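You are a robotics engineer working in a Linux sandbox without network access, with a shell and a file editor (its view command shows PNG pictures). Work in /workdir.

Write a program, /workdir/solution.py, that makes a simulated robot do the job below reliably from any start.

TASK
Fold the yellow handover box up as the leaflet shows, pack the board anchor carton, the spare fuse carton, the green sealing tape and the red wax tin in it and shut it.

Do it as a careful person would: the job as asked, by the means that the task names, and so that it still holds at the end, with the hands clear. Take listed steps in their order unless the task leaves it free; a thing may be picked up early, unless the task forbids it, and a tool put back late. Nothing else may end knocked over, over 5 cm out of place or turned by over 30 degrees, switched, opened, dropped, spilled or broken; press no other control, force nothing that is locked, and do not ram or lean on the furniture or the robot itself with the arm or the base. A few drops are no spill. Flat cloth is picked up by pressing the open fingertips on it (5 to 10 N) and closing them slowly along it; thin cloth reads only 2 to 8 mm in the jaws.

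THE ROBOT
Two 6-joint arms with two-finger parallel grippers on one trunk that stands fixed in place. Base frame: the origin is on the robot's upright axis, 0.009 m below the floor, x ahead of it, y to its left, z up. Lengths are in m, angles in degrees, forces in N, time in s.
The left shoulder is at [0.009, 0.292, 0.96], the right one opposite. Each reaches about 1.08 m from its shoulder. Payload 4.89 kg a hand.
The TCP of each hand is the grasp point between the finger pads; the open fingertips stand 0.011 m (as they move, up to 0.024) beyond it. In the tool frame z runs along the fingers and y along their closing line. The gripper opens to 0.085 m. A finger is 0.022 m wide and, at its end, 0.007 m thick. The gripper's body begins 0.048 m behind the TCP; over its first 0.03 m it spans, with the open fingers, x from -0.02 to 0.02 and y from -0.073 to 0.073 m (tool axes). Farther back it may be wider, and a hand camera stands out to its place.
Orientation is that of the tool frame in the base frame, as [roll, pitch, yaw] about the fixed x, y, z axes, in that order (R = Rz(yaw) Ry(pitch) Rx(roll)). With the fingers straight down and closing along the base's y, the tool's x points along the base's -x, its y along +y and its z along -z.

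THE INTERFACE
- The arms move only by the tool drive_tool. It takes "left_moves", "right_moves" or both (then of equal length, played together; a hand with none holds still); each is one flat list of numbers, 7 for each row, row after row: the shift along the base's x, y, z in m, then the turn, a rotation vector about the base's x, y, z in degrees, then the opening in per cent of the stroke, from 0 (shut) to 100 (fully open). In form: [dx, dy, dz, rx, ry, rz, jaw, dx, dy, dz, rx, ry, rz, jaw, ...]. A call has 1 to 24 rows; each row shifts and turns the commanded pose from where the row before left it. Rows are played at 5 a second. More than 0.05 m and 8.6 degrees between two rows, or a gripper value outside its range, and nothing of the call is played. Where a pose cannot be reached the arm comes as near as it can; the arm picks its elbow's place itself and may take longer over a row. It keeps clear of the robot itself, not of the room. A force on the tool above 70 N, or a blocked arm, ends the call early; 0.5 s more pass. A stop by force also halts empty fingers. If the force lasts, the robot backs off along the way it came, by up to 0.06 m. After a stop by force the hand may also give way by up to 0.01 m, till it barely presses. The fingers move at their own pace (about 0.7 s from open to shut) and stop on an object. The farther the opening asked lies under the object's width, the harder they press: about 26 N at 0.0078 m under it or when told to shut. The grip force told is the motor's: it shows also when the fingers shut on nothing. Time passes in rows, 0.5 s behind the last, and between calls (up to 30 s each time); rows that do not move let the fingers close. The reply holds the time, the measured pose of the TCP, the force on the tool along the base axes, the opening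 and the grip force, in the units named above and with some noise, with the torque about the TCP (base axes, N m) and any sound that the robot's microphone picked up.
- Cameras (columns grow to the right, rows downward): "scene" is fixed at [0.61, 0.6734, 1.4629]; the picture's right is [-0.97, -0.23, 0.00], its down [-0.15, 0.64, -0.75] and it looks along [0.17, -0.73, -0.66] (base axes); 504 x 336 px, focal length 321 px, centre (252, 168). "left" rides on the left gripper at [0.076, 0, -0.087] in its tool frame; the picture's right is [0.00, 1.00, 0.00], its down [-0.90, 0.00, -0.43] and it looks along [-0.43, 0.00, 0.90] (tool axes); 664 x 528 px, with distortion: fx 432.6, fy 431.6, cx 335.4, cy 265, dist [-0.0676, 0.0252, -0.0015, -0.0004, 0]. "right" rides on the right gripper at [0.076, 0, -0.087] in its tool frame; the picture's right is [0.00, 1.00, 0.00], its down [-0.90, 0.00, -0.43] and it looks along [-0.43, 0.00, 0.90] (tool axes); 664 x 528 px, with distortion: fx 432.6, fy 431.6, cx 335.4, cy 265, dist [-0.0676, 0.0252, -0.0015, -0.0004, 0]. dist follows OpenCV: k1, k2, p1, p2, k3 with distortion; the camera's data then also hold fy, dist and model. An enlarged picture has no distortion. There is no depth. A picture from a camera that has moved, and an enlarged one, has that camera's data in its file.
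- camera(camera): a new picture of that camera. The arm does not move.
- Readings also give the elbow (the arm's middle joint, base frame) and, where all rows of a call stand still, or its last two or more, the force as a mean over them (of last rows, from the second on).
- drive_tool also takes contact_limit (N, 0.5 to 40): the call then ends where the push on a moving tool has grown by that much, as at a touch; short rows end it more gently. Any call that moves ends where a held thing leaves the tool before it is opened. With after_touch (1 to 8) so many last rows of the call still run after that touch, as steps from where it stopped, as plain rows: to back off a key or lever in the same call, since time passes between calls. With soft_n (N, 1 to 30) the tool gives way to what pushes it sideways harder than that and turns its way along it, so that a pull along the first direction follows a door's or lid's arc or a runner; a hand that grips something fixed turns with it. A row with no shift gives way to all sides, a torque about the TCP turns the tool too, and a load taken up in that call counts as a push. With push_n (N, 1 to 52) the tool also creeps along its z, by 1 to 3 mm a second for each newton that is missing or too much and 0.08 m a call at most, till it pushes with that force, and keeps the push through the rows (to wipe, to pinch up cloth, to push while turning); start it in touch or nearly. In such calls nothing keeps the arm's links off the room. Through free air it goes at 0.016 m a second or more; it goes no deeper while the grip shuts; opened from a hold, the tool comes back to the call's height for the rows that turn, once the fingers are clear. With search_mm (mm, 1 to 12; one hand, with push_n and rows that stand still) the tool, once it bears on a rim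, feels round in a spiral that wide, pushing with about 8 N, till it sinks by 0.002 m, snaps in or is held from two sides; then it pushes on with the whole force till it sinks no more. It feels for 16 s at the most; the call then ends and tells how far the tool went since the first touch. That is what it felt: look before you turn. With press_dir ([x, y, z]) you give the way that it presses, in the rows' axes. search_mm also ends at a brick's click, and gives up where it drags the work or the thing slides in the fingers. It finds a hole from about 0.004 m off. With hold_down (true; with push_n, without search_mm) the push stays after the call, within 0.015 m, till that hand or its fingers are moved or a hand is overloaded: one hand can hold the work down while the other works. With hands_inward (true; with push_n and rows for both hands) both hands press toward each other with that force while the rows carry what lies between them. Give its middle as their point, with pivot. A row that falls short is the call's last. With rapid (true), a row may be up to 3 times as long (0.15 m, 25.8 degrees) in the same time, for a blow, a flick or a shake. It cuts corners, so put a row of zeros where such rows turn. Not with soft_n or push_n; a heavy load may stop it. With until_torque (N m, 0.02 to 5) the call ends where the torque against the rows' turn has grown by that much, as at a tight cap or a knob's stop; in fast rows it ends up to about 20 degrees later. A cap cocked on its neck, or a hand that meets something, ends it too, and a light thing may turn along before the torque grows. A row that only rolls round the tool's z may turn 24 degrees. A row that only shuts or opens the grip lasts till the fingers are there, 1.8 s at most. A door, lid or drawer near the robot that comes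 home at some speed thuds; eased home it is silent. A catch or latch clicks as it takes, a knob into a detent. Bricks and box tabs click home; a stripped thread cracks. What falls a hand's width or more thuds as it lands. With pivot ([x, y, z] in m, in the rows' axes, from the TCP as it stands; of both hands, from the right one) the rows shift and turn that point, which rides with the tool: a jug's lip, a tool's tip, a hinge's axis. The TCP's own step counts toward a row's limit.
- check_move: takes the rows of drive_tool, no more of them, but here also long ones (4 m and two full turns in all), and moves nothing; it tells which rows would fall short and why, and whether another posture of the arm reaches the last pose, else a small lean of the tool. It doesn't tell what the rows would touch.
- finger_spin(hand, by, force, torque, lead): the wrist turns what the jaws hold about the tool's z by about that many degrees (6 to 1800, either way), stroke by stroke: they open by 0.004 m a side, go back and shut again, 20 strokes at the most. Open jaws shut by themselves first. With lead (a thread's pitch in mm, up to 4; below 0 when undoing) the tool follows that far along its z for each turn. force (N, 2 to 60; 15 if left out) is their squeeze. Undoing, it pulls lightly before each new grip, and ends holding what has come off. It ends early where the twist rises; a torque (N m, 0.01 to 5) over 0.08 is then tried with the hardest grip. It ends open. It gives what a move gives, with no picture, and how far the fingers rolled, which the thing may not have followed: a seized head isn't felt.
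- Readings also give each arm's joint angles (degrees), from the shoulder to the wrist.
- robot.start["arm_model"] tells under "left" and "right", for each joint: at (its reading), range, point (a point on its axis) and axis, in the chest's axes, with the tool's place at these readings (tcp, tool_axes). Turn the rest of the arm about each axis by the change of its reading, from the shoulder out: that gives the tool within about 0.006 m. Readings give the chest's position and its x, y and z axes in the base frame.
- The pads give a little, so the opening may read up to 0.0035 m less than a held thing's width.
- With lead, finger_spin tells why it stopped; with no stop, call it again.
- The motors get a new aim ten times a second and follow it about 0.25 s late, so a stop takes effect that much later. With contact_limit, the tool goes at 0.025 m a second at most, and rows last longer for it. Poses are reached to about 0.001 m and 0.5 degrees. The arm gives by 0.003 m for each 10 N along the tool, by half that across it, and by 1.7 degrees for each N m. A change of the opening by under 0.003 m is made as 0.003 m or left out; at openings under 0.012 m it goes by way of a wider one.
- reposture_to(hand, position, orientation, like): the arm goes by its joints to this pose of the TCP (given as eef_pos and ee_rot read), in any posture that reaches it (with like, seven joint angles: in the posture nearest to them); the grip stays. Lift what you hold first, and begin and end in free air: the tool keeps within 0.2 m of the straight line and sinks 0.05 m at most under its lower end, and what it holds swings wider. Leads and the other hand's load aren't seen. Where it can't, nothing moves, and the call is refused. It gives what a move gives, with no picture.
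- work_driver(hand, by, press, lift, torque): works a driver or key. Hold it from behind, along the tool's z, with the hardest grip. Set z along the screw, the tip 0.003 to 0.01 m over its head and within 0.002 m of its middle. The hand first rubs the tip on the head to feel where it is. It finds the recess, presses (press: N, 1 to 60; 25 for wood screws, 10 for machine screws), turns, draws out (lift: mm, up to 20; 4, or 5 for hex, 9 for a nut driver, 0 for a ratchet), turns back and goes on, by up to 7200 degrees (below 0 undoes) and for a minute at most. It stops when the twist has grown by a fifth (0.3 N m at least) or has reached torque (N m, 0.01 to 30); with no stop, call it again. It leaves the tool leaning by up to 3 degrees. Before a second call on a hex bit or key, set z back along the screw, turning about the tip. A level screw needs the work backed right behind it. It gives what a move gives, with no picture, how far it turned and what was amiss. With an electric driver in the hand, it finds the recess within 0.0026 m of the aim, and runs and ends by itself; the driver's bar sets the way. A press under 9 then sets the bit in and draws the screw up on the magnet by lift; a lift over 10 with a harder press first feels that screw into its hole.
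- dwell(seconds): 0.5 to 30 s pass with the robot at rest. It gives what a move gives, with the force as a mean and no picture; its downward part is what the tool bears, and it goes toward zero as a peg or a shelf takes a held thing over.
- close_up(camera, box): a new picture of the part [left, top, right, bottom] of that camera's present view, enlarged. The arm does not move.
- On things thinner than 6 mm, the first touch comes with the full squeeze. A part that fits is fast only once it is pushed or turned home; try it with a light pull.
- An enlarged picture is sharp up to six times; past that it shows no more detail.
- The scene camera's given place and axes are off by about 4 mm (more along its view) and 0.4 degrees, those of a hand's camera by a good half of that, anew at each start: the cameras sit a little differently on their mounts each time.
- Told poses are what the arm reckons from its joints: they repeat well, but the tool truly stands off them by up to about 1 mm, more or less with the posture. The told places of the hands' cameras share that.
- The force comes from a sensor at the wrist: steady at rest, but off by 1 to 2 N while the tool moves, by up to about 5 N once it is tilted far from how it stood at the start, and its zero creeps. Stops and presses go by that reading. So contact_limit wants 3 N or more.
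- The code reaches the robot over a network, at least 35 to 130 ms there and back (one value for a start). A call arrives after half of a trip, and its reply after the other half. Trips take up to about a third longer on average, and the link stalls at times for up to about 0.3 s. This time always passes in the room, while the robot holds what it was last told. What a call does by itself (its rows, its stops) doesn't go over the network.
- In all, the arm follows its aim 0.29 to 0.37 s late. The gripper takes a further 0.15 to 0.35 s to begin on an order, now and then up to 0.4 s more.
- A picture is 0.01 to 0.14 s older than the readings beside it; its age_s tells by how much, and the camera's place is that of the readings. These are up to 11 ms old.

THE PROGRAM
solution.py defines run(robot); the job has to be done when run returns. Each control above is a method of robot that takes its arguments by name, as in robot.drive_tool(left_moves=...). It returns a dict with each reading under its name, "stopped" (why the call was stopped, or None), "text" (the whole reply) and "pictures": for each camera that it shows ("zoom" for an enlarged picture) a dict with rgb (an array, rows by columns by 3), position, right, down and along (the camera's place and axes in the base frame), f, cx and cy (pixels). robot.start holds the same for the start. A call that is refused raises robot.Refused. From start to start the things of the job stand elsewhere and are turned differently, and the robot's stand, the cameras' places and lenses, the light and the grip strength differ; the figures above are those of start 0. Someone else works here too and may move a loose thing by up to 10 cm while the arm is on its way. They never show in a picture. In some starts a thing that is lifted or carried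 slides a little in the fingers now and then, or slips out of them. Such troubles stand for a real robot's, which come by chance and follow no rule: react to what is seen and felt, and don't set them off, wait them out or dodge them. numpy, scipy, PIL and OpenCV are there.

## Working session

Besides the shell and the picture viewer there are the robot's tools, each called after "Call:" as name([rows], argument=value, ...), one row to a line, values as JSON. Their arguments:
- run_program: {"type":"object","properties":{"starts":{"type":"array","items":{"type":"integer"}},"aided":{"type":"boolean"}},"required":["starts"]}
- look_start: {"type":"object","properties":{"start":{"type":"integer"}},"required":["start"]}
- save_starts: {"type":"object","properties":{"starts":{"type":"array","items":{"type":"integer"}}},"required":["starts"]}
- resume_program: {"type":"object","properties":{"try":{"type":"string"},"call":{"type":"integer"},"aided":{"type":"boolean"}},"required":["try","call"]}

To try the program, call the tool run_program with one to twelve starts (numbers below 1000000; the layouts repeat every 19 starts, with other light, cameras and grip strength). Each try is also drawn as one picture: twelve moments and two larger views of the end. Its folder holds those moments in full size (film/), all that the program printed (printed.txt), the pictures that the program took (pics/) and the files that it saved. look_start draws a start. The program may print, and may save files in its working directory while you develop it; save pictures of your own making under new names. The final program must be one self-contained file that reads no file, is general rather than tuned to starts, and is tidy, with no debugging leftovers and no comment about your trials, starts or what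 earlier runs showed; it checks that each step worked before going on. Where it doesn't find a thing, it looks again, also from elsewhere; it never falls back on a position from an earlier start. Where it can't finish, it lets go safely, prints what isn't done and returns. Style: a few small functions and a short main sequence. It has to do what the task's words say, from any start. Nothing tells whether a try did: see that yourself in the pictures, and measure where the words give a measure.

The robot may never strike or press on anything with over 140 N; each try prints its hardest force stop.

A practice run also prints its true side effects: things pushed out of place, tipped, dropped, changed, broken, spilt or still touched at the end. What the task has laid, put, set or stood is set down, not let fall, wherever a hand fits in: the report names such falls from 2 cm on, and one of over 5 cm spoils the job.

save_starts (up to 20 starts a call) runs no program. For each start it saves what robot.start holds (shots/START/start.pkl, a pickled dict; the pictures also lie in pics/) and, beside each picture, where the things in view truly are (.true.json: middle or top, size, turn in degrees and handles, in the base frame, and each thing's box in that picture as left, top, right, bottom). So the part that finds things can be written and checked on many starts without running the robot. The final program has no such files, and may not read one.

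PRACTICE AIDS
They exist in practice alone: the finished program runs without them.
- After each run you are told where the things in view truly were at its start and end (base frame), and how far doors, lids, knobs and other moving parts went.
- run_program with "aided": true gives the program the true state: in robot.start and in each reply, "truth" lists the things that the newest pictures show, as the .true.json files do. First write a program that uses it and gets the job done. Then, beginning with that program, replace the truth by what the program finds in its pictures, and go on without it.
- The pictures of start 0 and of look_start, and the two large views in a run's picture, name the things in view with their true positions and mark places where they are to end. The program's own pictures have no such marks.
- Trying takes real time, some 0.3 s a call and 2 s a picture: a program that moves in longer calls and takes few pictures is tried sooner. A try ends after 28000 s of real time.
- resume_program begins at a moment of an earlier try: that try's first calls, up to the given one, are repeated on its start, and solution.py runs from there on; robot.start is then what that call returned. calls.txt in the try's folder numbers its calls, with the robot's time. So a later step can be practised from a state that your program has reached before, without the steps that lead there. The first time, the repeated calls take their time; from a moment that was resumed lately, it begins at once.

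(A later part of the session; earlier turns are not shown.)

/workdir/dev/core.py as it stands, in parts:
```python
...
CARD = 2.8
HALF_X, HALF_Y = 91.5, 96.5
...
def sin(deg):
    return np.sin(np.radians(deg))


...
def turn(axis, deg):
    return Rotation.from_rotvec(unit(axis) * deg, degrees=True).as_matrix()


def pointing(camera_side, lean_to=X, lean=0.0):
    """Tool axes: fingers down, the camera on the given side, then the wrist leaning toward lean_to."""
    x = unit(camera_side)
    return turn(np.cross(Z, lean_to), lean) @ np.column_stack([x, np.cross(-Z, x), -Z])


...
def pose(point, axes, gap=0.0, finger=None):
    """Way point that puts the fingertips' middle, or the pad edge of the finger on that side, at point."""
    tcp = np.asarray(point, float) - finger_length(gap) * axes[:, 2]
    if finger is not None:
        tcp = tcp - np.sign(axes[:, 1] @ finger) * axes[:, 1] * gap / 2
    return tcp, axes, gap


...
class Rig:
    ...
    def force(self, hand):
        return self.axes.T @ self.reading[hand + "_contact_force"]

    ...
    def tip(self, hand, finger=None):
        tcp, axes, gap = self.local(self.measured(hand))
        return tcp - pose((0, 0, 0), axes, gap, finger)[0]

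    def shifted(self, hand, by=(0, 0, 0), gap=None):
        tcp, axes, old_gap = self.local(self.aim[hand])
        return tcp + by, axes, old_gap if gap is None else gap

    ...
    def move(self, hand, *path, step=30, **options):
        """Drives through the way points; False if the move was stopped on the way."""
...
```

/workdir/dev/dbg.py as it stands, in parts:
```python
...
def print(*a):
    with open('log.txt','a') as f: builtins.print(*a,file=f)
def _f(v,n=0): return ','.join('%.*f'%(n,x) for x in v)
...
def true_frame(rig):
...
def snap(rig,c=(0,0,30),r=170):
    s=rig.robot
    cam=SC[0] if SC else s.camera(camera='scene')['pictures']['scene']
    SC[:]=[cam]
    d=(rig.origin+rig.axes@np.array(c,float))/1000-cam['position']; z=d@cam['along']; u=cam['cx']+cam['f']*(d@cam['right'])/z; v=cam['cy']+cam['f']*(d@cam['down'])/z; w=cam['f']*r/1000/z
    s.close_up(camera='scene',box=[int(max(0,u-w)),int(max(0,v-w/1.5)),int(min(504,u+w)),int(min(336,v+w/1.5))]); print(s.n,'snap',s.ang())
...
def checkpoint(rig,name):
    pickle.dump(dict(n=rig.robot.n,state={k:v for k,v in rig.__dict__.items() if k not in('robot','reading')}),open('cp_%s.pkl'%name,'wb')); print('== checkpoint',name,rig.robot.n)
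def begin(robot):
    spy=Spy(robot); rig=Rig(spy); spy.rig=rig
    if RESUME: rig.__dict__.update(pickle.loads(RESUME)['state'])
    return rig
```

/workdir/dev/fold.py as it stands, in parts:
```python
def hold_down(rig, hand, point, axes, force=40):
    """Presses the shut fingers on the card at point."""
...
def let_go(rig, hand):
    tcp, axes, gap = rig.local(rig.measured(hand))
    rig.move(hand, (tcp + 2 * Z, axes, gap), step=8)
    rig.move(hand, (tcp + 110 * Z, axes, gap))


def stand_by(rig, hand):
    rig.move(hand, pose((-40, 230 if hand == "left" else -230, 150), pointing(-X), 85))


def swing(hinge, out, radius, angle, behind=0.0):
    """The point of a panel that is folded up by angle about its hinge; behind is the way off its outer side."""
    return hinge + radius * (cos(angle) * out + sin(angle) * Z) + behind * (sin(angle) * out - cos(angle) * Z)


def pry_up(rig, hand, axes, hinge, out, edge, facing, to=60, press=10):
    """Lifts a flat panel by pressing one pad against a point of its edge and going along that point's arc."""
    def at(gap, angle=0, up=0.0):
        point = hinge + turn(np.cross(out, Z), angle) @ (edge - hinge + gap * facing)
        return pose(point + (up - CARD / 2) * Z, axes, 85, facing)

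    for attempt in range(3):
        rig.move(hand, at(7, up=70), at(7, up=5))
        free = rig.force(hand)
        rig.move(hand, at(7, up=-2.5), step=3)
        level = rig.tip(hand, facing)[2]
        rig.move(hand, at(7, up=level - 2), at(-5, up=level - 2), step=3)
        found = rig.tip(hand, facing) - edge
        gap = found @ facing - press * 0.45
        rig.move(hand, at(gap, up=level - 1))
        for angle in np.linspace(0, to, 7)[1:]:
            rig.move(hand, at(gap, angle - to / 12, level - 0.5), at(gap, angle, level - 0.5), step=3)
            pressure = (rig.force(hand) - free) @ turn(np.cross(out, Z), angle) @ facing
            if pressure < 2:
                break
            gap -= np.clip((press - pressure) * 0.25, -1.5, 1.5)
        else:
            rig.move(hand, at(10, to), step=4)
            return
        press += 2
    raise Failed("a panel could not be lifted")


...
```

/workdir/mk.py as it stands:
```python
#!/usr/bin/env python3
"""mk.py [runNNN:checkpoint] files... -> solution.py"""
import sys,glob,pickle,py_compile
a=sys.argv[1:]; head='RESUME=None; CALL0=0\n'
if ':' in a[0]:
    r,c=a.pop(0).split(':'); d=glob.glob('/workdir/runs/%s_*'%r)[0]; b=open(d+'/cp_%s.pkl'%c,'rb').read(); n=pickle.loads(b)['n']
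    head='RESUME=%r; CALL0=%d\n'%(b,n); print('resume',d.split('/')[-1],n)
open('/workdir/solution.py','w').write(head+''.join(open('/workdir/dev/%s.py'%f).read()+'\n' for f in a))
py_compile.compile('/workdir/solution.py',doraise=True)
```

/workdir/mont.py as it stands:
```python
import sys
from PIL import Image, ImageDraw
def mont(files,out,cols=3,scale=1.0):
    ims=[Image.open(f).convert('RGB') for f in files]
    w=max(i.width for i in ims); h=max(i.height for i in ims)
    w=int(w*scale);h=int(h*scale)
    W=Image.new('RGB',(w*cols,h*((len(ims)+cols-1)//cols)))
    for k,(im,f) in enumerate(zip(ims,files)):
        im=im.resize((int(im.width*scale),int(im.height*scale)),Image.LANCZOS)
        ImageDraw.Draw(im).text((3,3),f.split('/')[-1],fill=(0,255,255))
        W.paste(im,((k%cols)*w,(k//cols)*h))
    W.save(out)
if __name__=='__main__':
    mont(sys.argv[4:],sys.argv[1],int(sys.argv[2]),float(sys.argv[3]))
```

```bash
cd /workdir && rm -f log.txt; sed -i 's/at(-5, up=level - 2), step=3)/at(-0.45 * press, up=level - 2), step=3)/' dev/fold.py; cat > dev/x4.py <<'EOF'
def keep(rig,hand,f=42): rig.move(hand,*[rig.shifted(hand)]*3,push_n=f,press_dir=[0,0,-1],hold_down=True)
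lam=15
def tool(tip): return turn(-X,tip)@pointing(-X,-X,lam)
def at(point,tip,gap,back=0,up=0,finger=Y):
    R=turn(-X,tip)
    return pose(point+R@np.array([0,-back,11*sin(lam)-up]),tool(tip),gap,None if finger is None else R@finger)
def both(i,o):
    d=np.subtract(i,o); return at(np.array([0,*i]),-np.degrees(np.arctan2(d[1],d[0])),np.hypot(*d))
H=np.array([0,-HALF_Y,CARD/2])
def inner(w,top,ab,d,behind=0): return swing(swing(swing(H,-Y,53.1,w),-Y,6.7,w+top),-Y,d,ab,behind)
def run(robot):
    rig=begin(robot); h='right'
    let_go(rig,'left'); hold_down(rig,'left',(0,-55),pointing(-X,Y,40)); snap(rig); true_frame(rig)
    pry_up(rig,'right',pointing(-Y,-X,7),H,-Y,np.array([-85,-197,CARD/2]),-X,to=78,press=8)
    rig.move(h,rig.shifted(h,40*Z))
    let_go(rig,'left'); hold_down(rig,'left',(0,60),pointing(-X,Y,40)); keep(rig,'left')
    def grip(w,top,ab,gap,d=28): return at(inner(w,top,ab,d),ab-90,gap,finger=None)
    rig.move(h,at(np.array([0,-200,140]),-20,50,finger=None),grip(36,0,40,50,70)); snap(rig,(0,-110,30),110)
    rig.move(h,grip(36,0,40,50),step=10); rig.move(h,*[grip(36,0,40,0)]*5)
    for w,t,ab in ((25,5,50),(20,10,70),(20,10,100),(20,10,125),(60,8,125),(100,0,120),(52,0,102)): rig.move(h,grip(w,t,ab,0),step=8)
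    rig.move(h,*[grip(52,0,102,30)]*3); rig.move(h,grip(52,0,102,30,80)); snap(rig,(0,-110,30),110)
    checkpoint(rig,'creased')
    rig.move(h,both((-150,130),(-178,90)),both((-130,72),(-158,32)))
    for o in ((-125,33),(-112,39),(-98,43)): rig.move(h,both(np.add(o,(28,44)),o),step=5)
    snap(rig,(0,-110,30),110)
    checkpoint(rig,'over')
    for ab,top,oz in ((160,5,43),(180,10,43),(200,15,38),(220,25,33),(240,35,26),(255,45,20),(270,60,18)):
        if rig.force(h)[2]>35: break
        p=both(inner(90,top,ab,40,1.4)[1:],(-98,oz))
        for k in range(3):
            if rig.move(h,p,p,step=4): break
    p=rig.shifted(h,gap=0); rig.move(h,p,p,p,p)
    snap(rig,(0,-110,30),110)
    checkpoint(rig,'pinched')
    for k in range(4): rig.move(h,rig.shifted(h,-4*Z),step=2)
    p=rig.shifted(h,gap=25); rig.move(h,p,p,p); rig.move(h,rig.shifted(h,100*Z)); stand_by(rig,h); snap(rig,(0,-90,30),110)
    checkpoint(rig,'front')
EOF
./mk.py 018:ears core fold dbg x4
```

```text
resume 018_start7 115
```

Call:
resume_program(try="018_start7", call=115, aided=true)

```text
start 7: the program ran to its end; ended at 310 s after 77 calls; force stops 0; side effects: spares is still touched; picture: runs/021_start7/film.png
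truly, at the start (base frame, m): yellow handover box middle [0.736, 0.188, 0.739], turned 10.0 degrees; board anchor carton middle [0.86, -0.182, 0.76], turned -172.0 degrees; yellow handover box inside top [0.735, 0.189, 0.741], turned 10.0 degrees; spare fuse carton middle [0.942, -0.078, 0.76], turned -166.0 degrees; green sealing tape middle [0.844, -0.097, 0.759], turned -169.0 degrees; red wax tin middle [0.958, -0.163, 0.76], turned -169.0 degrees; yellow handover box lid middle [0.695, 0.426, 0.739], turned to 0.0 degrees (shut 90.0, open 0.0); yellow handover box back wall middle [0.715, 0.309, 0.739], turned to -0.0 degrees (shut 90.0, open 0.0); yellow handover box left lid wing middle [0.588, 0.411, 0.739], turned to 0.0 degrees (shut 90.0, open 0.0); yellow handover box left back ear middle [0.599, 0.289, 0.739], turned to 0.0 degrees (shut 90.0, open 0.0); yellow handover box right lid wing middle [0.801, 0.447, 0.739], turned to 0.0 degrees (shut 90.0, open 0.0); yellow handover box lid flap middle [0.676, 0.537, 0.739], turned to 0.0 degrees (shut 90.0, open 0.0); yellow handover box right back ear middle [0.831, 0.328, 0.739], turned to 0.0 degrees (shut 90.0, open 0.0); yellow handover box left front ear middle [0.64, 0.047, 0.739], turned to -0.0 degrees (shut 90.0, open 0.0); yellow handover box left side middle [0.619, 0.168, 0.739], turned to 0.0 degrees (shut 90.0, open 0.0); yellow handover box inner wall middle [0.766, 0.008, 0.739], turned to -0.0 degrees (shut 90.0, open 0.0)
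truly, at the end (base frame, m): yellow handover box middle [0.737, 0.188, 0.739], turned 11.0 degrees; board anchor carton middle [0.86, -0.182, 0.76], turned -172.0 degrees; yellow handover box inside top [0.737, 0.19, 0.741], turned 11.0 degrees; spare fuse carton middle [0.942, -0.078, 0.76], turned -166.0 degrees; green sealing tape middle [0.844, -0.097, 0.759], turned -169.0 degrees; red wax tin middle [0.958, -0.163, 0.76], turned -169.0 degrees; yellow handover box back wall middle [0.713, 0.309, 0.739], turned to 0.0 degrees (shut 90.0, open 0.0); yellow handover box right back ear middle [0.786, 0.297, 0.772], turned to 83.3 degrees (shut 90.0, open 0.0); yellow handover box left back ear middle [0.651, 0.269, 0.772], turned to 85.1 degrees (shut 90.0, open 0.0); yellow handover box right side middle [0.833, 0.207, 0.765], turned to 77.5 degrees (shut 90.0, open 0.0); yellow handover box left side middle [0.641, 0.169, 0.765], turned to 76.3 degrees (shut 90.0, open 0.0); yellow handover box inner wall middle [0.762, 0.063, 0.812], turned to 50.4 degrees (shut 90.0, open 0.0); yellow handover box wall top middle [0.763, 0.059, 0.784], turned to 1.5 degrees (shut 90.0, open 0.0); yellow handover box lid middle [0.691, 0.425, 0.739], turned to -0.0 degrees (shut 90.0, open 0.0); yellow handover box left front ear middle [0.687, 0.084, 0.772], turned to 91.3 degrees (shut 90.0, open 0.0); yellow handover box front wall middle [0.759, 0.077, 0.76], turned to 51.4 degrees (shut 90.0, open 0.0)
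truly, parts that move: yellow handover box lid turns from 90 (shut) to 0 (open) degrees: 0 at the start, 0 to 0 on the way, -0 at the end; yellow handover box back wall turns from 90 (shut) to 0 (open) degrees: -0 at the start, -0.1 to -0 on the way, 0 at the end; yellow handover box left lid wing turns from 90 (shut) to 0 (open) degrees: 0 at the start, 0 to 0 on the way, 0 at the end; yellow handover box left back ear turns from 90 (shut) to 0 (open) degrees: 0 at the start, 0 to 85.1 on the way, 85.1 at the end; yellow handover box right lid wing turns from 90 (shut) to 0 (open) degrees: 0 at the start, 0 to 0 on the way, 0 at the end; yellow handover box lid flap turns from 90 (shut) to 0 (open) degrees: 0 at the start, 0 to 0 on the way, 0 at the end; yellow handover box right back ear turns from 90 (shut) to 0 (open) degrees: 0 at the start, 0 to 83.4 on the way, 83.3 at the end; yellow handover box left front ear turns from 90 (shut) to 0 (open) degrees: -0 at the start, -14.5 to 170.3 on the way, 91.3 at the end
```

```bash
cd /workdir && ./lg | grep -v ' L '; python3 mont.py tmp/m.png 3 1 $(ls runs/021_start7/pics/*zoom*.png | tail -3)
```

```text
126 snap | 0,0,1 y0.0 t0 
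127 R -50.2,-196.9,10.8 g85.2 F 0.5,0.1,-0.6 | 0,0,1 y0.0 t0  
128 R -49.9,-197.1,5.6 g85.2 F 1.1,-0.3,2.9 | 0,0,1 y0.0 t0  
129 R -43.0,-196.6,4.5 g85.6 F -11.1,-0.7,4.3 | 0,0,1 y0.0 t0  
130 R -42.9,-196.6,4.5 g85.6 F -11.5,-0.2,3.5 | 0,0,1 y0.0 t0  
131 R -39.3,-194.2,28.3 g85.2 F 0.7,0.2,-0.6 | 0,0,1 y0.0 t0 fw=1 iw=-1 
132 R -50.6,-196.5,10.5 g85.2 F 0.7,0.9,0.0 | 0,0,1 y0.0 t0  
133 R -49.8,-196.4,5.2 g85.6 F 0.9,-0.2,4.1 | 0,0,1 y0.0 t0  
134 R -43.0,-196.1,4.4 g85.6 F -13.8,-1.3,5.4 | 0,0,1 y0.0 t0  
135 R -43.0,-196.1,4.6 g85.6 F -11.1,-0.5,4.4 | 0,0,1 y0.0 t0  
136 R -42.3,-193.6,25.1 g85.6 F -8.5,-1.2,-2.6 | 0,0,1 y0.0 t0 fw=12 iw=2 wt=3 
137 R -42.0,-186.0,45.7 g85.6 F -10.0,-1.2,-4.2 | 0,0,1 y0.0 t0 fw=25 iw=0 
138 R -38.6,-173.5,68.5 g85.2 F 0.4,0.2,-1.2 | 0,0,1 y0.0 t0 fw=9 iw=1 wt=1 
139 R -50.2,-196.4,10.6 g85.2 F -0.2,0.0,-0.1 | 0,0,1 y0.0 t0 fw=7 iw=-0 wt=-0 
140 R -49.8,-195.8,5.3 g85.6 F 0.2,-0.4,3.6 | 0,0,1 y0.0 t0 fw=5 wt=-1 
141 R -41.2,-195.8,4.6 g85.6 F -10.6,-0.1,5.6 | 0,0,1 y0.0 t0 iw=-1 
142 R -41.1,-195.7,4.6 g85.6 F -13.7,0.7,4.6 | 0,0,1 y0.0 t0  
143 R -39.8,-192.2,24.5 g85.6 F -9.8,3.6,-4.0 | 0,1,1 y1.0 t0 fw=20 iw=-6 wt=-4 
144 R -39.4,-184.8,43.7 g85.6 F -11.6,3.0,-8.0 | 1,-0,1 y1.0 t0 fw=34 iw=-9 wt=-6 
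145 R -39.0,-173.9,65.0 g85.6 F -10.9,-0.4,-3.6 | 1,-0,1 y1.0 t0 fw=37 iw=1 wt=2 
146 R -38.9,-157.8,81.8 g85.6 F -10.9,-2.2,-2.2 | 1,-0,1 y1.0 t0 fw=48 iw=2 wt=3 
147 R -39.0,-138.7,94.3 g85.6 F -13.6,-3.5,0.0 | 1,-0,1 y1.0 t0 fw=61 
148 R -39.4,-117.1,102.9 g85.6 F -11.7,-2.6,0.7 | 1,-0,1 y1.0 t0 fw=73 
149 R -52.9,-116.2,103.6 g85.2 F 1.1,-0.1,-0.7 | 1,-0,1 y1.0 t0 fw=33 iw=1 wt=1 
150 R -53.2,-116.4,143.3 g85.2 F -0.1,-0.5,-1.2 | 1,-0,1 y1.0 t0  
160 R -0.5,-200.9,85.2 g49.6 F -1.5,-0.1,3.0 | 1,1,1 y1.0 t0  
161 snap | 1,1,1 y1.0 t0 
162 R -0.7,-169.0,57.0 g49.6 F -1.6,-1.1,2.6 | 1,1,1 y1.0 t0  
163 R -0.7,-168.8,57.7 g3.2 F -3.3,-1.9,2.9 | 1,1,1 y1.0 t0 fw=37 
164 R -0.6,-170.1,53.5 g3.2 F -1.3,-0.7,4.6 | 1,1,1 y1.0 t0 fw=27 iw=12 wt=10 
165 R -0.8,-163.2,54.1 g3.2 F 0.3,-0.4,3.5 | 1,1,1 y1.0 t0 fw=22 iw=34 wt=13 
166 R -1.3,-147.0,55.2 g3.2 F -0.4,-2.1,2.6 | 1,1,1 y1.0 t0 fw=21 iw=65 
167 R -1.3,-134.4,50.4 g3.2 F -3.1,-1.2,0.0 | 1,1,1 y1.0 t0 iw=92 wt=11 
168 R -1.6,-108.6,79.2 g3.2 F -2.4,-1.5,-2.4 | 1,1,1 y1.0 t0 fw=60 iw=60 wt=5 
169 R -1.7,-73.1,87.7 g3.2 F -4.8,-6.9,-2.8 | 1,1,1 y1.0 t0 fw=97 iw=25 lfe=117 ls=72 rfe=121 rs=74 wt=0 
170 R -0.4,-127.1,79.5 g3.2 F 0.7,-0.2,-0.2 | 1,1,1 y1.0 t0 fw=52 iw=49 lfe=91 rfe=91 wt=1 
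171 R -0.0,-126.8,79.9 g30.0 F 1.0,-0.3,-0.4 | 1,1,1 y1.0 t0 fw=46 iw=46 
172 R -0.1,-116.6,131.1 g30.0 F 1.0,-0.4,-1.6 | 1,1,1 y1.0 t0  
173 snap | 1,1,1 y1.0 t0 
== checkpoint creased 173
174 R 0.2,-146.9,56.3 g49.2 F -0.1,-2.6,5.4 | 1,1,1 y1.0 t0 fw=29 iw=80 wt=6 
175 R 0.1,-114.8,58.0 g52.4 F -1.3,-2.8,4.8 | 1,1,1 y1.0 t0 fw=51 iw=82 wt=7 
176 R -0.0,-102.0,64.0 g52.4 F -0.5,-2.9,3.6 | 1,1,1 y1.0 t0 fw=67 iw=69 wt=6 
177 R -0.4,-88.1,67.5 g52.4 F -1.3,-3.6,2.0 | 1,1,1 y1.0 t0 fw=87 iw=50 wt=2 
178 snap | 1,1,1 y1.0 t0 
== checkpoint over 178
179 R 0.0,-81.3,63.5 g52.4 F 0.7,-2.6,4.1 | 1,1,1 y1.0 t0 fw=90 iw=62 lfe=96 rfe=94 wt=4 
180 R 0.1,-77.6,63.8 g48.8 F -1.7,1.9,12.8 | 1,1,1 y1.0 t0 fw=92 iw=69 lfe=101 ls=74 rfe=98 rs=75 
181 R 0.3,-75.6,63.0 g44.8 F -1.9,3.5,24.7 | 1,1,1 y1.0 t0 iw=76 lfe=102 ls=75 rfe=100 rs=76 wt=5 
182 R 0.7,-76.2,63.3 g38.0 F -3.8,5.9,39.3 | 1,1,1 y1.0 t0 iw=82 ls=77 rs=77 
183 R 0.8,-79.9,61.2 g30.0 F -6.6,-3.8,40.2 | 1,1,1 y1.0 t0 iw=84 lfe=104 ls=78 rfe=100 rs=78 wt=6 
184 snap | 1,1,1 y1.0 t0 
== checkpoint pinched 184
185 R 0.8,-81.7,61.0 g25.6 F -9.4,-7.5,47.3 | 1,1,1 y1.0 t0 ls=79 rs=79 wt=8 
186 R 1.1,-83.2,60.0 g23.2 F -10.3,-11.3,53.5 | 1,1,1 y1.0 t0 iw=87 ls=80 rfe=101 rs=80 wt=9 
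187 R 1.4,-83.5,59.2 g23.2 F -11.7,-12.1,58.2 | 1,1,1 y1.0 t0 iw=89 ls=81 
188 R 1.5,-83.7,58.4 g23.2 F -12.6,-13.1,61.3 | 1,1,1 y1.0 t0 iw=93 ls=82 rfe=100 rs=81 wt=7 
189 R 3.0,-88.6,67.1 g25.2 F 2.3,-2.4,2.7 | 1,1,1 y1.0 t0 iw=68 lfe=107 ls=80 rfe=108 rs=80 
190 R -0.1,-81.1,122.5 g24.8 F 0.4,-0.2,-1.0 | 1,1,1 y1.0 t0 fw=51 iw=50 lfe=91 ls=76 rfe=91 rs=78 wt=2 
191 R -39.8,-231.3,151.1 g85.2 F 0.4,0.5,-0.5 | 1,1,1 y1.0 t0  
192 snap | 1,1,1 y1.0 t0 
== checkpoint front 192
```

```bash
cd /workdir
cat > dev/x2.py <<'EOF'
def run(robot):
    rig=begin(robot); true_frame(rig); snap(rig); s=rig.robot; s.quiet=True
    hold_down(rig,'left',(0,-55),pointing(-X,Y,40)); snap(rig,(0,-140,20),100)
    hinge=np.array([0,-HALF_Y,CARD/2]); out=-Y; hand='right'
    def ez(r): 
        a=np.cumsum([s.truth[k]['now'] for k in ('front wall','wall top','inner wall')]); return np.array([53.1,6.7,r-59.8])@sin(a)
    for name,edge,facing,cam in (('lat',np.array([-85,-197,CARD/2]),-X,-Y),('end',np.array([0,-206,CARD/2]),-Y,-X)):
      for lean,press in ((4,6),(4,10),(7,6),(7,10),(7,14),(15,10)):
        axes=pointing(cam,facing,lean)
        def at(gap, angle=0, up=0.0):
            point = hinge + turn(np.cross(out, Z), angle) @ (edge - hinge + gap * facing)
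            return pose(point + (up - CARD / 2) * Z, axes, 85, facing)
        rig.move(hand, at(7, up=30), at(7, up=5)); free = rig.force(hand)
        rig.move(hand, at(7, up=-2), step=3); level = rig.tip(hand, facing)[2]
        rig.move(hand, at(7, up=level - 2), at(-3, up=level - 2), step=3)
        found = rig.tip(hand, facing) - edge; gap = found @ facing - press * 0.45
        rig.move(hand, at(gap, up=level - 1)); z0=rig.tip(hand,facing)[2]; line='%s lean%d press%d level %.1f found %.1f z0 %.1f F %s:'%(name,lean,press,level,found@facing,z0,_f(rig.force(hand)-free))
        for a in (2,5,11,11,11):
            rig.move(hand, at(gap-(a*0.15 if name=='end' else 0), a, level - 0.5), step=4)
            z=rig.tip(hand,facing)[2]; line+=' [%.1f slip %.1f N%.0f]'%(z,z-z0-ez(-edge[1]-96.5),(rig.force(hand)-free)@facing)
        print(line); rig.move(hand, at(10,11), step=4)
EOF
./mk.py core fold dbg x2
```

```text
(no output)
```

Call:
run_program(starts=[7], aided=true)

```text
start 7: the program ran to its end; ended at 157 s after 130 calls; force stops 0; side effects: spares is still touched; picture: runs/022_start7/film.png
truly, at the start (base frame, m): yellow handover box middle [0.736, 0.188, 0.739], turned 10.0 degrees; board anchor carton middle [0.86, -0.182, 0.76], turned -172.0 degrees; yellow handover box inside top [0.735, 0.189, 0.741], turned 10.0 degrees; spare fuse carton middle [0.942, -0.078, 0.76], turned -166.0 degrees; green sealing tape middle [0.844, -0.097, 0.759], turned -169.0 degrees; red wax tin middle [0.958, -0.163, 0.76], turned -169.0 degrees; yellow handover box lid middle [0.695, 0.426, 0.739], turned to 0.0 degrees (shut 90.0, open 0.0); yellow handover box back wall middle [0.715, 0.309, 0.739], turned to -0.0 degrees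 (shut 90.0, open 0.0); yellow handover box left lid wing middle [0.588, 0.411, 0.739], turned to 0.0 degrees (shut 90.0, open 0.0); yellow handover box left back ear middle [0.599, 0.289, 0.739], turned to 0.0 degrees (shut 90.0, open 0.0); yellow handover box right lid wing middle [0.801, 0.447, 0.739], turned to 0.0 degrees (shut 90.0, open 0.0); yellow handover box lid flap middle [0.676, 0.537, 0.739], turned to 0.0 degrees (shut 90.0, open 0.0); yellow handover box right back ear middle [0.831, 0.328, 0.739], turned to 0.0 degrees (shut 90.0, open 0.0); yellow handover box left front ear middle [0.64, 0.047, 0.739], turned to -0.0 degrees (shut 90.0, open 0.0); yellow handover box left side middle [0.619, 0.168, 0.739], turned to 0.0 degrees (shut 90.0, open 0.0); yellow handover box inner wall middle [0.766, 0.008, 0.739], turned to -0.0 degrees (shut 90.0, open 0.0)
truly, at the end (base frame, m): yellow handover box middle [0.736, 0.189, 0.739], turned 11.0 degrees; board anchor carton middle [0.86, -0.182, 0.76], turned -172.0 degrees; yellow handover box inside top [0.736, 0.191, 0.741], turned 11.0 degrees; spare fuse carton middle [0.942, -0.078, 0.76], turned -166.0 degrees; green sealing tape middle [0.844, -0.097, 0.759], turned -169.0 degrees; red wax tin middle [0.958, -0.163, 0.76], turned -169.0 degrees; yellow handover box inner wall middle [0.771, 0.01, 0.739], turned to -0.0 degrees (shut 90.0, open 0.0); yellow handover box wall top middle [0.765, 0.039, 0.739], turned to -0.0 degrees (shut 90.0, open 0.0); yellow handover box front wall middle [0.76, 0.068, 0.739], turned to 0.0 degrees (shut 90.0, open 0.0); yellow handover box right side middle [0.852, 0.211, 0.739], turned to 0.0 degrees (shut 90.0, open 0.0); yellow handover box left side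 middle [0.62, 0.166, 0.739], turned to 0.0 degrees (shut 90.0, open 0.0); yellow handover box left front ear middle [0.644, 0.046, 0.739], turned to 0.0 degrees (shut 90.0, open 0.0); yellow handover box right front ear middle [0.875, 0.091, 0.739], turned to 0.0 degrees (shut 90.0, open 0.0); yellow handover box back wall middle [0.713, 0.31, 0.739], turned to 0.0 degrees (shut 90.0, open 0.0); yellow handover box right back ear middle [0.828, 0.332, 0.739], turned to 0.0 degrees (shut 90.0, open 0.0); yellow handover box left back ear middle [0.597, 0.287, 0.739], turned to 0.0 degrees (shut 90.0, open 0.0)
truly, parts that move: yellow handover box lid turns from 90 (shut) to 0 (open) degrees: 0 at the start, 0 to 0 on the way, 0 at the end; yellow handover box back wall turns from 90 (shut) to 0 (open) degrees: -0 at the start, -0 to -0 on the way, 0 at the end; yellow handover box left lid wing turns from 90 (shut) to 0 (open) degrees: 0 at the start, 0 to 0 on the way, 0 at the end; yellow handover box left back ear turns from 90 (shut) to 0 (open) degrees: 0 at the start, 0 to 0 on the way, 0 at the end; yellow handover box right lid wing turns from 90 (shut) to 0 (open) degrees: 0 at the start, 0 to 0 on the way, 0 at the end; yellow handover box lid flap turns from 90 (shut) to 0 (open) degrees: 0 at the start, 0 to 0 on the way, 0 at the end; yellow handover box right back ear turns from 90 (shut) to 0 (open) degrees: 0 at the start, 0 to 0 on the way, 0 at the end; yellow handover box left front ear turns from 90 (shut) to 0 (open) degrees: -0 at the start, -0 to -0 on the way, 0 at the end
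```

```bash
cd /workdir && ./lg | grep -v ' L '
```

```text
3 snap | -0,0,1 y0.0 t0 
10 snap | -0,0,1 y0.0 t0 
lat lean4 press6 level -0.1 found 1.2 z0 -0.2 F -7,1,3: [2.0 slip -0.4 N6] [6.9 slip -1.2 N6] [17.1 slip -1.8 N6] [17.2 slip -1.7 N6] [17.2 slip -1.7 N6]
lat lean4 press10 level -0.4 found 0.9 z0 -0.3 F -12,-0,4: [1.7 slip -1.8 N9] [6.1 slip -2.2 N9] [15.4 slip -2.5 N10] [15.5 slip -2.4 N9] [15.5 slip -2.4 N9]
lat lean7 press6 level -0.2 found -0.1 z0 -0.2 F -8,1,3: [2.3 slip -0.6 N7] [6.9 slip -1.0 N6] [16.2 slip -3.0 N6] [16.5 slip -3.0 N6] [16.6 slip -2.9 N6]
lat lean7 press10 level 0.1 found -0.1 z0 0.0 F -10,0,4: [1.7 slip -1.7 N10] [6.9 slip -2.3 N10] [16.8 slip -3.7 N9] [16.8 slip -3.7 N9] [16.9 slip -3.6 N9]
lat lean7 press14 level 0.1 found -0.6 z0 -0.3 F -15,-1,3: [1.7 slip -1.6 N12] [6.6 slip -2.1 N12] [17.1 slip -3.2 N12] [17.1 slip -3.3 N11] [17.2 slip -3.3 N11]
lat lean15 press10 level 0.5 found -2.3 z0 0.6 F -9,0,3: [2.4 slip -1.8 N9] [7.9 slip -2.3 N10] [17.7 slip -3.9 N9] [17.7 slip -4.0 N9] [17.8 slip -3.9 N9]
end lean4 press6 level -0.2 found 1.7 z0 -0.3 F -4,-7,0: [3.8 slip -2.0 N6] [9.6 slip -1.8 N6] [21.0 slip -1.7 N6] [21.0 slip -1.7 N6] [21.0 slip -1.7 N6]
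end lean4 press10 level -0.1 found 1.3 z0 -0.1 F -1,-11,-1: [4.2 slip -0.8 N10] [10.5 slip -0.9 N10] [21.2 slip -0.5 N10] [21.2 slip -0.5 N10] [21.2 slip -0.5 N10]
end lean7 press6 level 0.1 found 1.3 z0 0.2 F -0,-8,-1: [4.9 slip -0.6 N8] [10.8 slip -0.6 N8] [22.8 slip -0.3 N8] [22.8 slip -0.3 N8] [22.8 slip -0.3 N8]
end lean7 press10 level 0.1 found 0.9 z0 1.4 F -2,-11,1: [5.2 slip -1.8 N11] [11.1 slip -1.8 N11] [22.6 slip -1.6 N11] [22.7 slip -1.5 N11] [22.7 slip -1.5 N11]
end lean7 press14 level 0.0 found 0.7 z0 0.9 F -1,-15,-1: [5.3 slip -1.4 N16] [11.2 slip -1.4 N17] [22.2 slip -1.0 N13] [22.3 slip -1.0 N13] [22.3 slip -1.0 N13]
end lean15 press10 level 1.2 found -2.7 z0 3.7 F 0,-1,2: [6.3 slip 2.6 N0] [11.8 slip 8.1 N-0] [22.6 slip 18.9 N0] [22.4 slip 18.7 N-0] [22.5 slip 18.8 N0]
```

```bash
cd /workdir && ls && cat mk.py && cat lg && cat dev/core.py
```

```text
__pycache__
dev
geo.py
lg
mk.py
mk.sh
mont.py
pics
runs
shots
solution.py
start0
tmp
#!/usr/bin/env python3
"""mk.py [runNNN:checkpoint] files... -> solution.py"""
import sys,glob,pickle,py_compile
a=sys.argv[1:]; head='RESUME=None; CALL0=0\n'
if ':' in a[0]:
    r,c=a.pop(0).split(':'); d=glob.glob('/workdir/runs/%s_*'%r)[0]; b=open(d+'/cp_%s.pkl'%c,'rb').read(); n=pickle.loads(b)['n']
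    head='RESUME=%r; CALL0=%d\n'%(b,n); print('resume',d.split('/')[-1],n)
open('/workdir/solution.py','w').write(head+''.join(open('/workdir/dev/%s.py'%f).read()+'\n' for f in a))
py_compile.compile('/workdir/solution.py',doraise=True)
#!/bin/bash
cat $(ls -d /workdir/runs/* | tail -${1:-1} | head -1)/log.txt
import numpy as np
import cv2
from scipy.spatial.transform import Rotation

X, Y, Z = np.eye(3)
CARD = 2.8
HALF_X, HALF_Y = 91.5, 96.5
EAR_Y = 93.2


def unit(v):
    return np.asarray(v, float) / np.linalg.norm(v)


def sin(deg):
    return np.sin(np.radians(deg))


def cos(deg):
    return np.cos(np.radians(deg))


def turn(axis, deg):
    return Rotation.from_rotvec(unit(axis) * deg, degrees=True).as_matrix()


def pointing(camera_side, lean_to=X, lean=0.0):
    """Tool axes: fingers down, the camera on the given side, then the wrist leaning toward lean_to."""
    x = unit(camera_side)
    return turn(np.cross(Z, lean_to), lean) @ np.column_stack([x, np.cross(-Z, x), -Z])


def finger_length(gap):
    return np.interp(gap, [0, 8, 21, 32, 43, 54, 64, 75, 85], [24.3, 24.6, 24.3, 23.6, 22.4, 20.6, 18.3, 15.1, 11.3])


def pose(point, axes, gap=0.0, finger=None):
    """Way point that puts the fingertips' middle, or the pad edge of the finger on that side, at point."""
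    tcp = np.asarray(point, float) - finger_length(gap) * axes[:, 2]
    if finger is not None:
        tcp = tcp - np.sign(axes[:, 1] @ finger) * axes[:, 1] * gap / 2
    return tcp, axes, gap


class Failed(Exception):
    pass


class Rig:
    """The two hands, driven in millimetres in a movable work frame."""

    def __init__(self, robot):
        self.robot = robot
        self.origin, self.axes = np.zeros(3), np.eye(3)
        self.reading = robot.dwell(seconds=0.5)
        self.aim = {hand: self.measured(hand) for hand in ("left", "right")}
        self.heard = ""

    def measured(self, hand):
        axes = Rotation.from_euler("xyz", self.reading[hand + "_ee_rot"], degrees=True).as_matrix()
        return np.array(self.reading[hand + "_eef_pos"]) * 1000, axes, min(85, self.gap(hand))

    def gap(self, hand):
        return self.reading[hand + "_opening"] * 1000

    def force(self, hand):
        return self.axes.T @ self.reading[hand + "_contact_force"]

    def local(self, way_point):
        tcp, axes, gap = way_point
        return self.axes.T @ (tcp - self.origin), self.axes.T @ axes, gap

    def tip(self, hand, finger=None):
        tcp, axes, gap = self.local(self.measured(hand))
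        return tcp - pose((0, 0, 0), axes, gap, finger)[0]

    def shifted(self, hand, by=(0, 0, 0), gap=None):
        tcp, axes, old_gap = self.local(self.aim[hand])
        return tcp + by, axes, old_gap if gap is None else gap

    def rows(self, hand, path, step):
        rows, aims = [], []
        p0, r0, g0 = self.aim[hand]
        for tcp, axes, gap in path:
            p1, r1 = self.origin + self.axes @ tcp, self.axes @ axes
            spin = Rotation.from_matrix(r1 @ r0.T).as_rotvec(degrees=True)
            n = int(max(np.linalg.norm(p1 - p0) / step, np.linalg.norm(spin) / 8)) + 1
            for i in range(1, n + 1):
                g = g0 + (gap - g0) * i / n
                rows.append([*(p1 - p0) / n / 1000, *spin / n, np.clip(g / 0.85, 0, 100)])
                aims.append((p0 + (p1 - p0) * i / n, Rotation.from_rotvec(spin * i / n, degrees=True).as_matrix() @ r0, g))
            p0, r0, g0 = p1, r1, gap
        return rows, aims

    def move(self, hand, *path, step=30, **options):
        """Drives through the way points; False if the move was stopped on the way."""
        rows, aims = self.rows(hand, path, step)
        for i in range(0, len(rows), 24):
            moves = np.ravel(rows[i:i + 24]).tolist()
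            self.reading = self.robot.drive_tool(**{hand + "_moves": moves}, **options)
            self.aim[hand] = aims[i:i + 24][-1]
            short = "out of reach" in self.reading["text"]
            if self.reading["stopped"] or short:
                for each in self.aim if self.reading["stopped"] else [hand]:
                    self.aim[each] = (*self.measured(each)[:2], self.aim[each][2])
                if short or "contact_limit" not in options and "left the tool" not in self.reading["text"]:
                    raise Failed(f"the {hand} hand could not follow its path")
                return False
        return True
```

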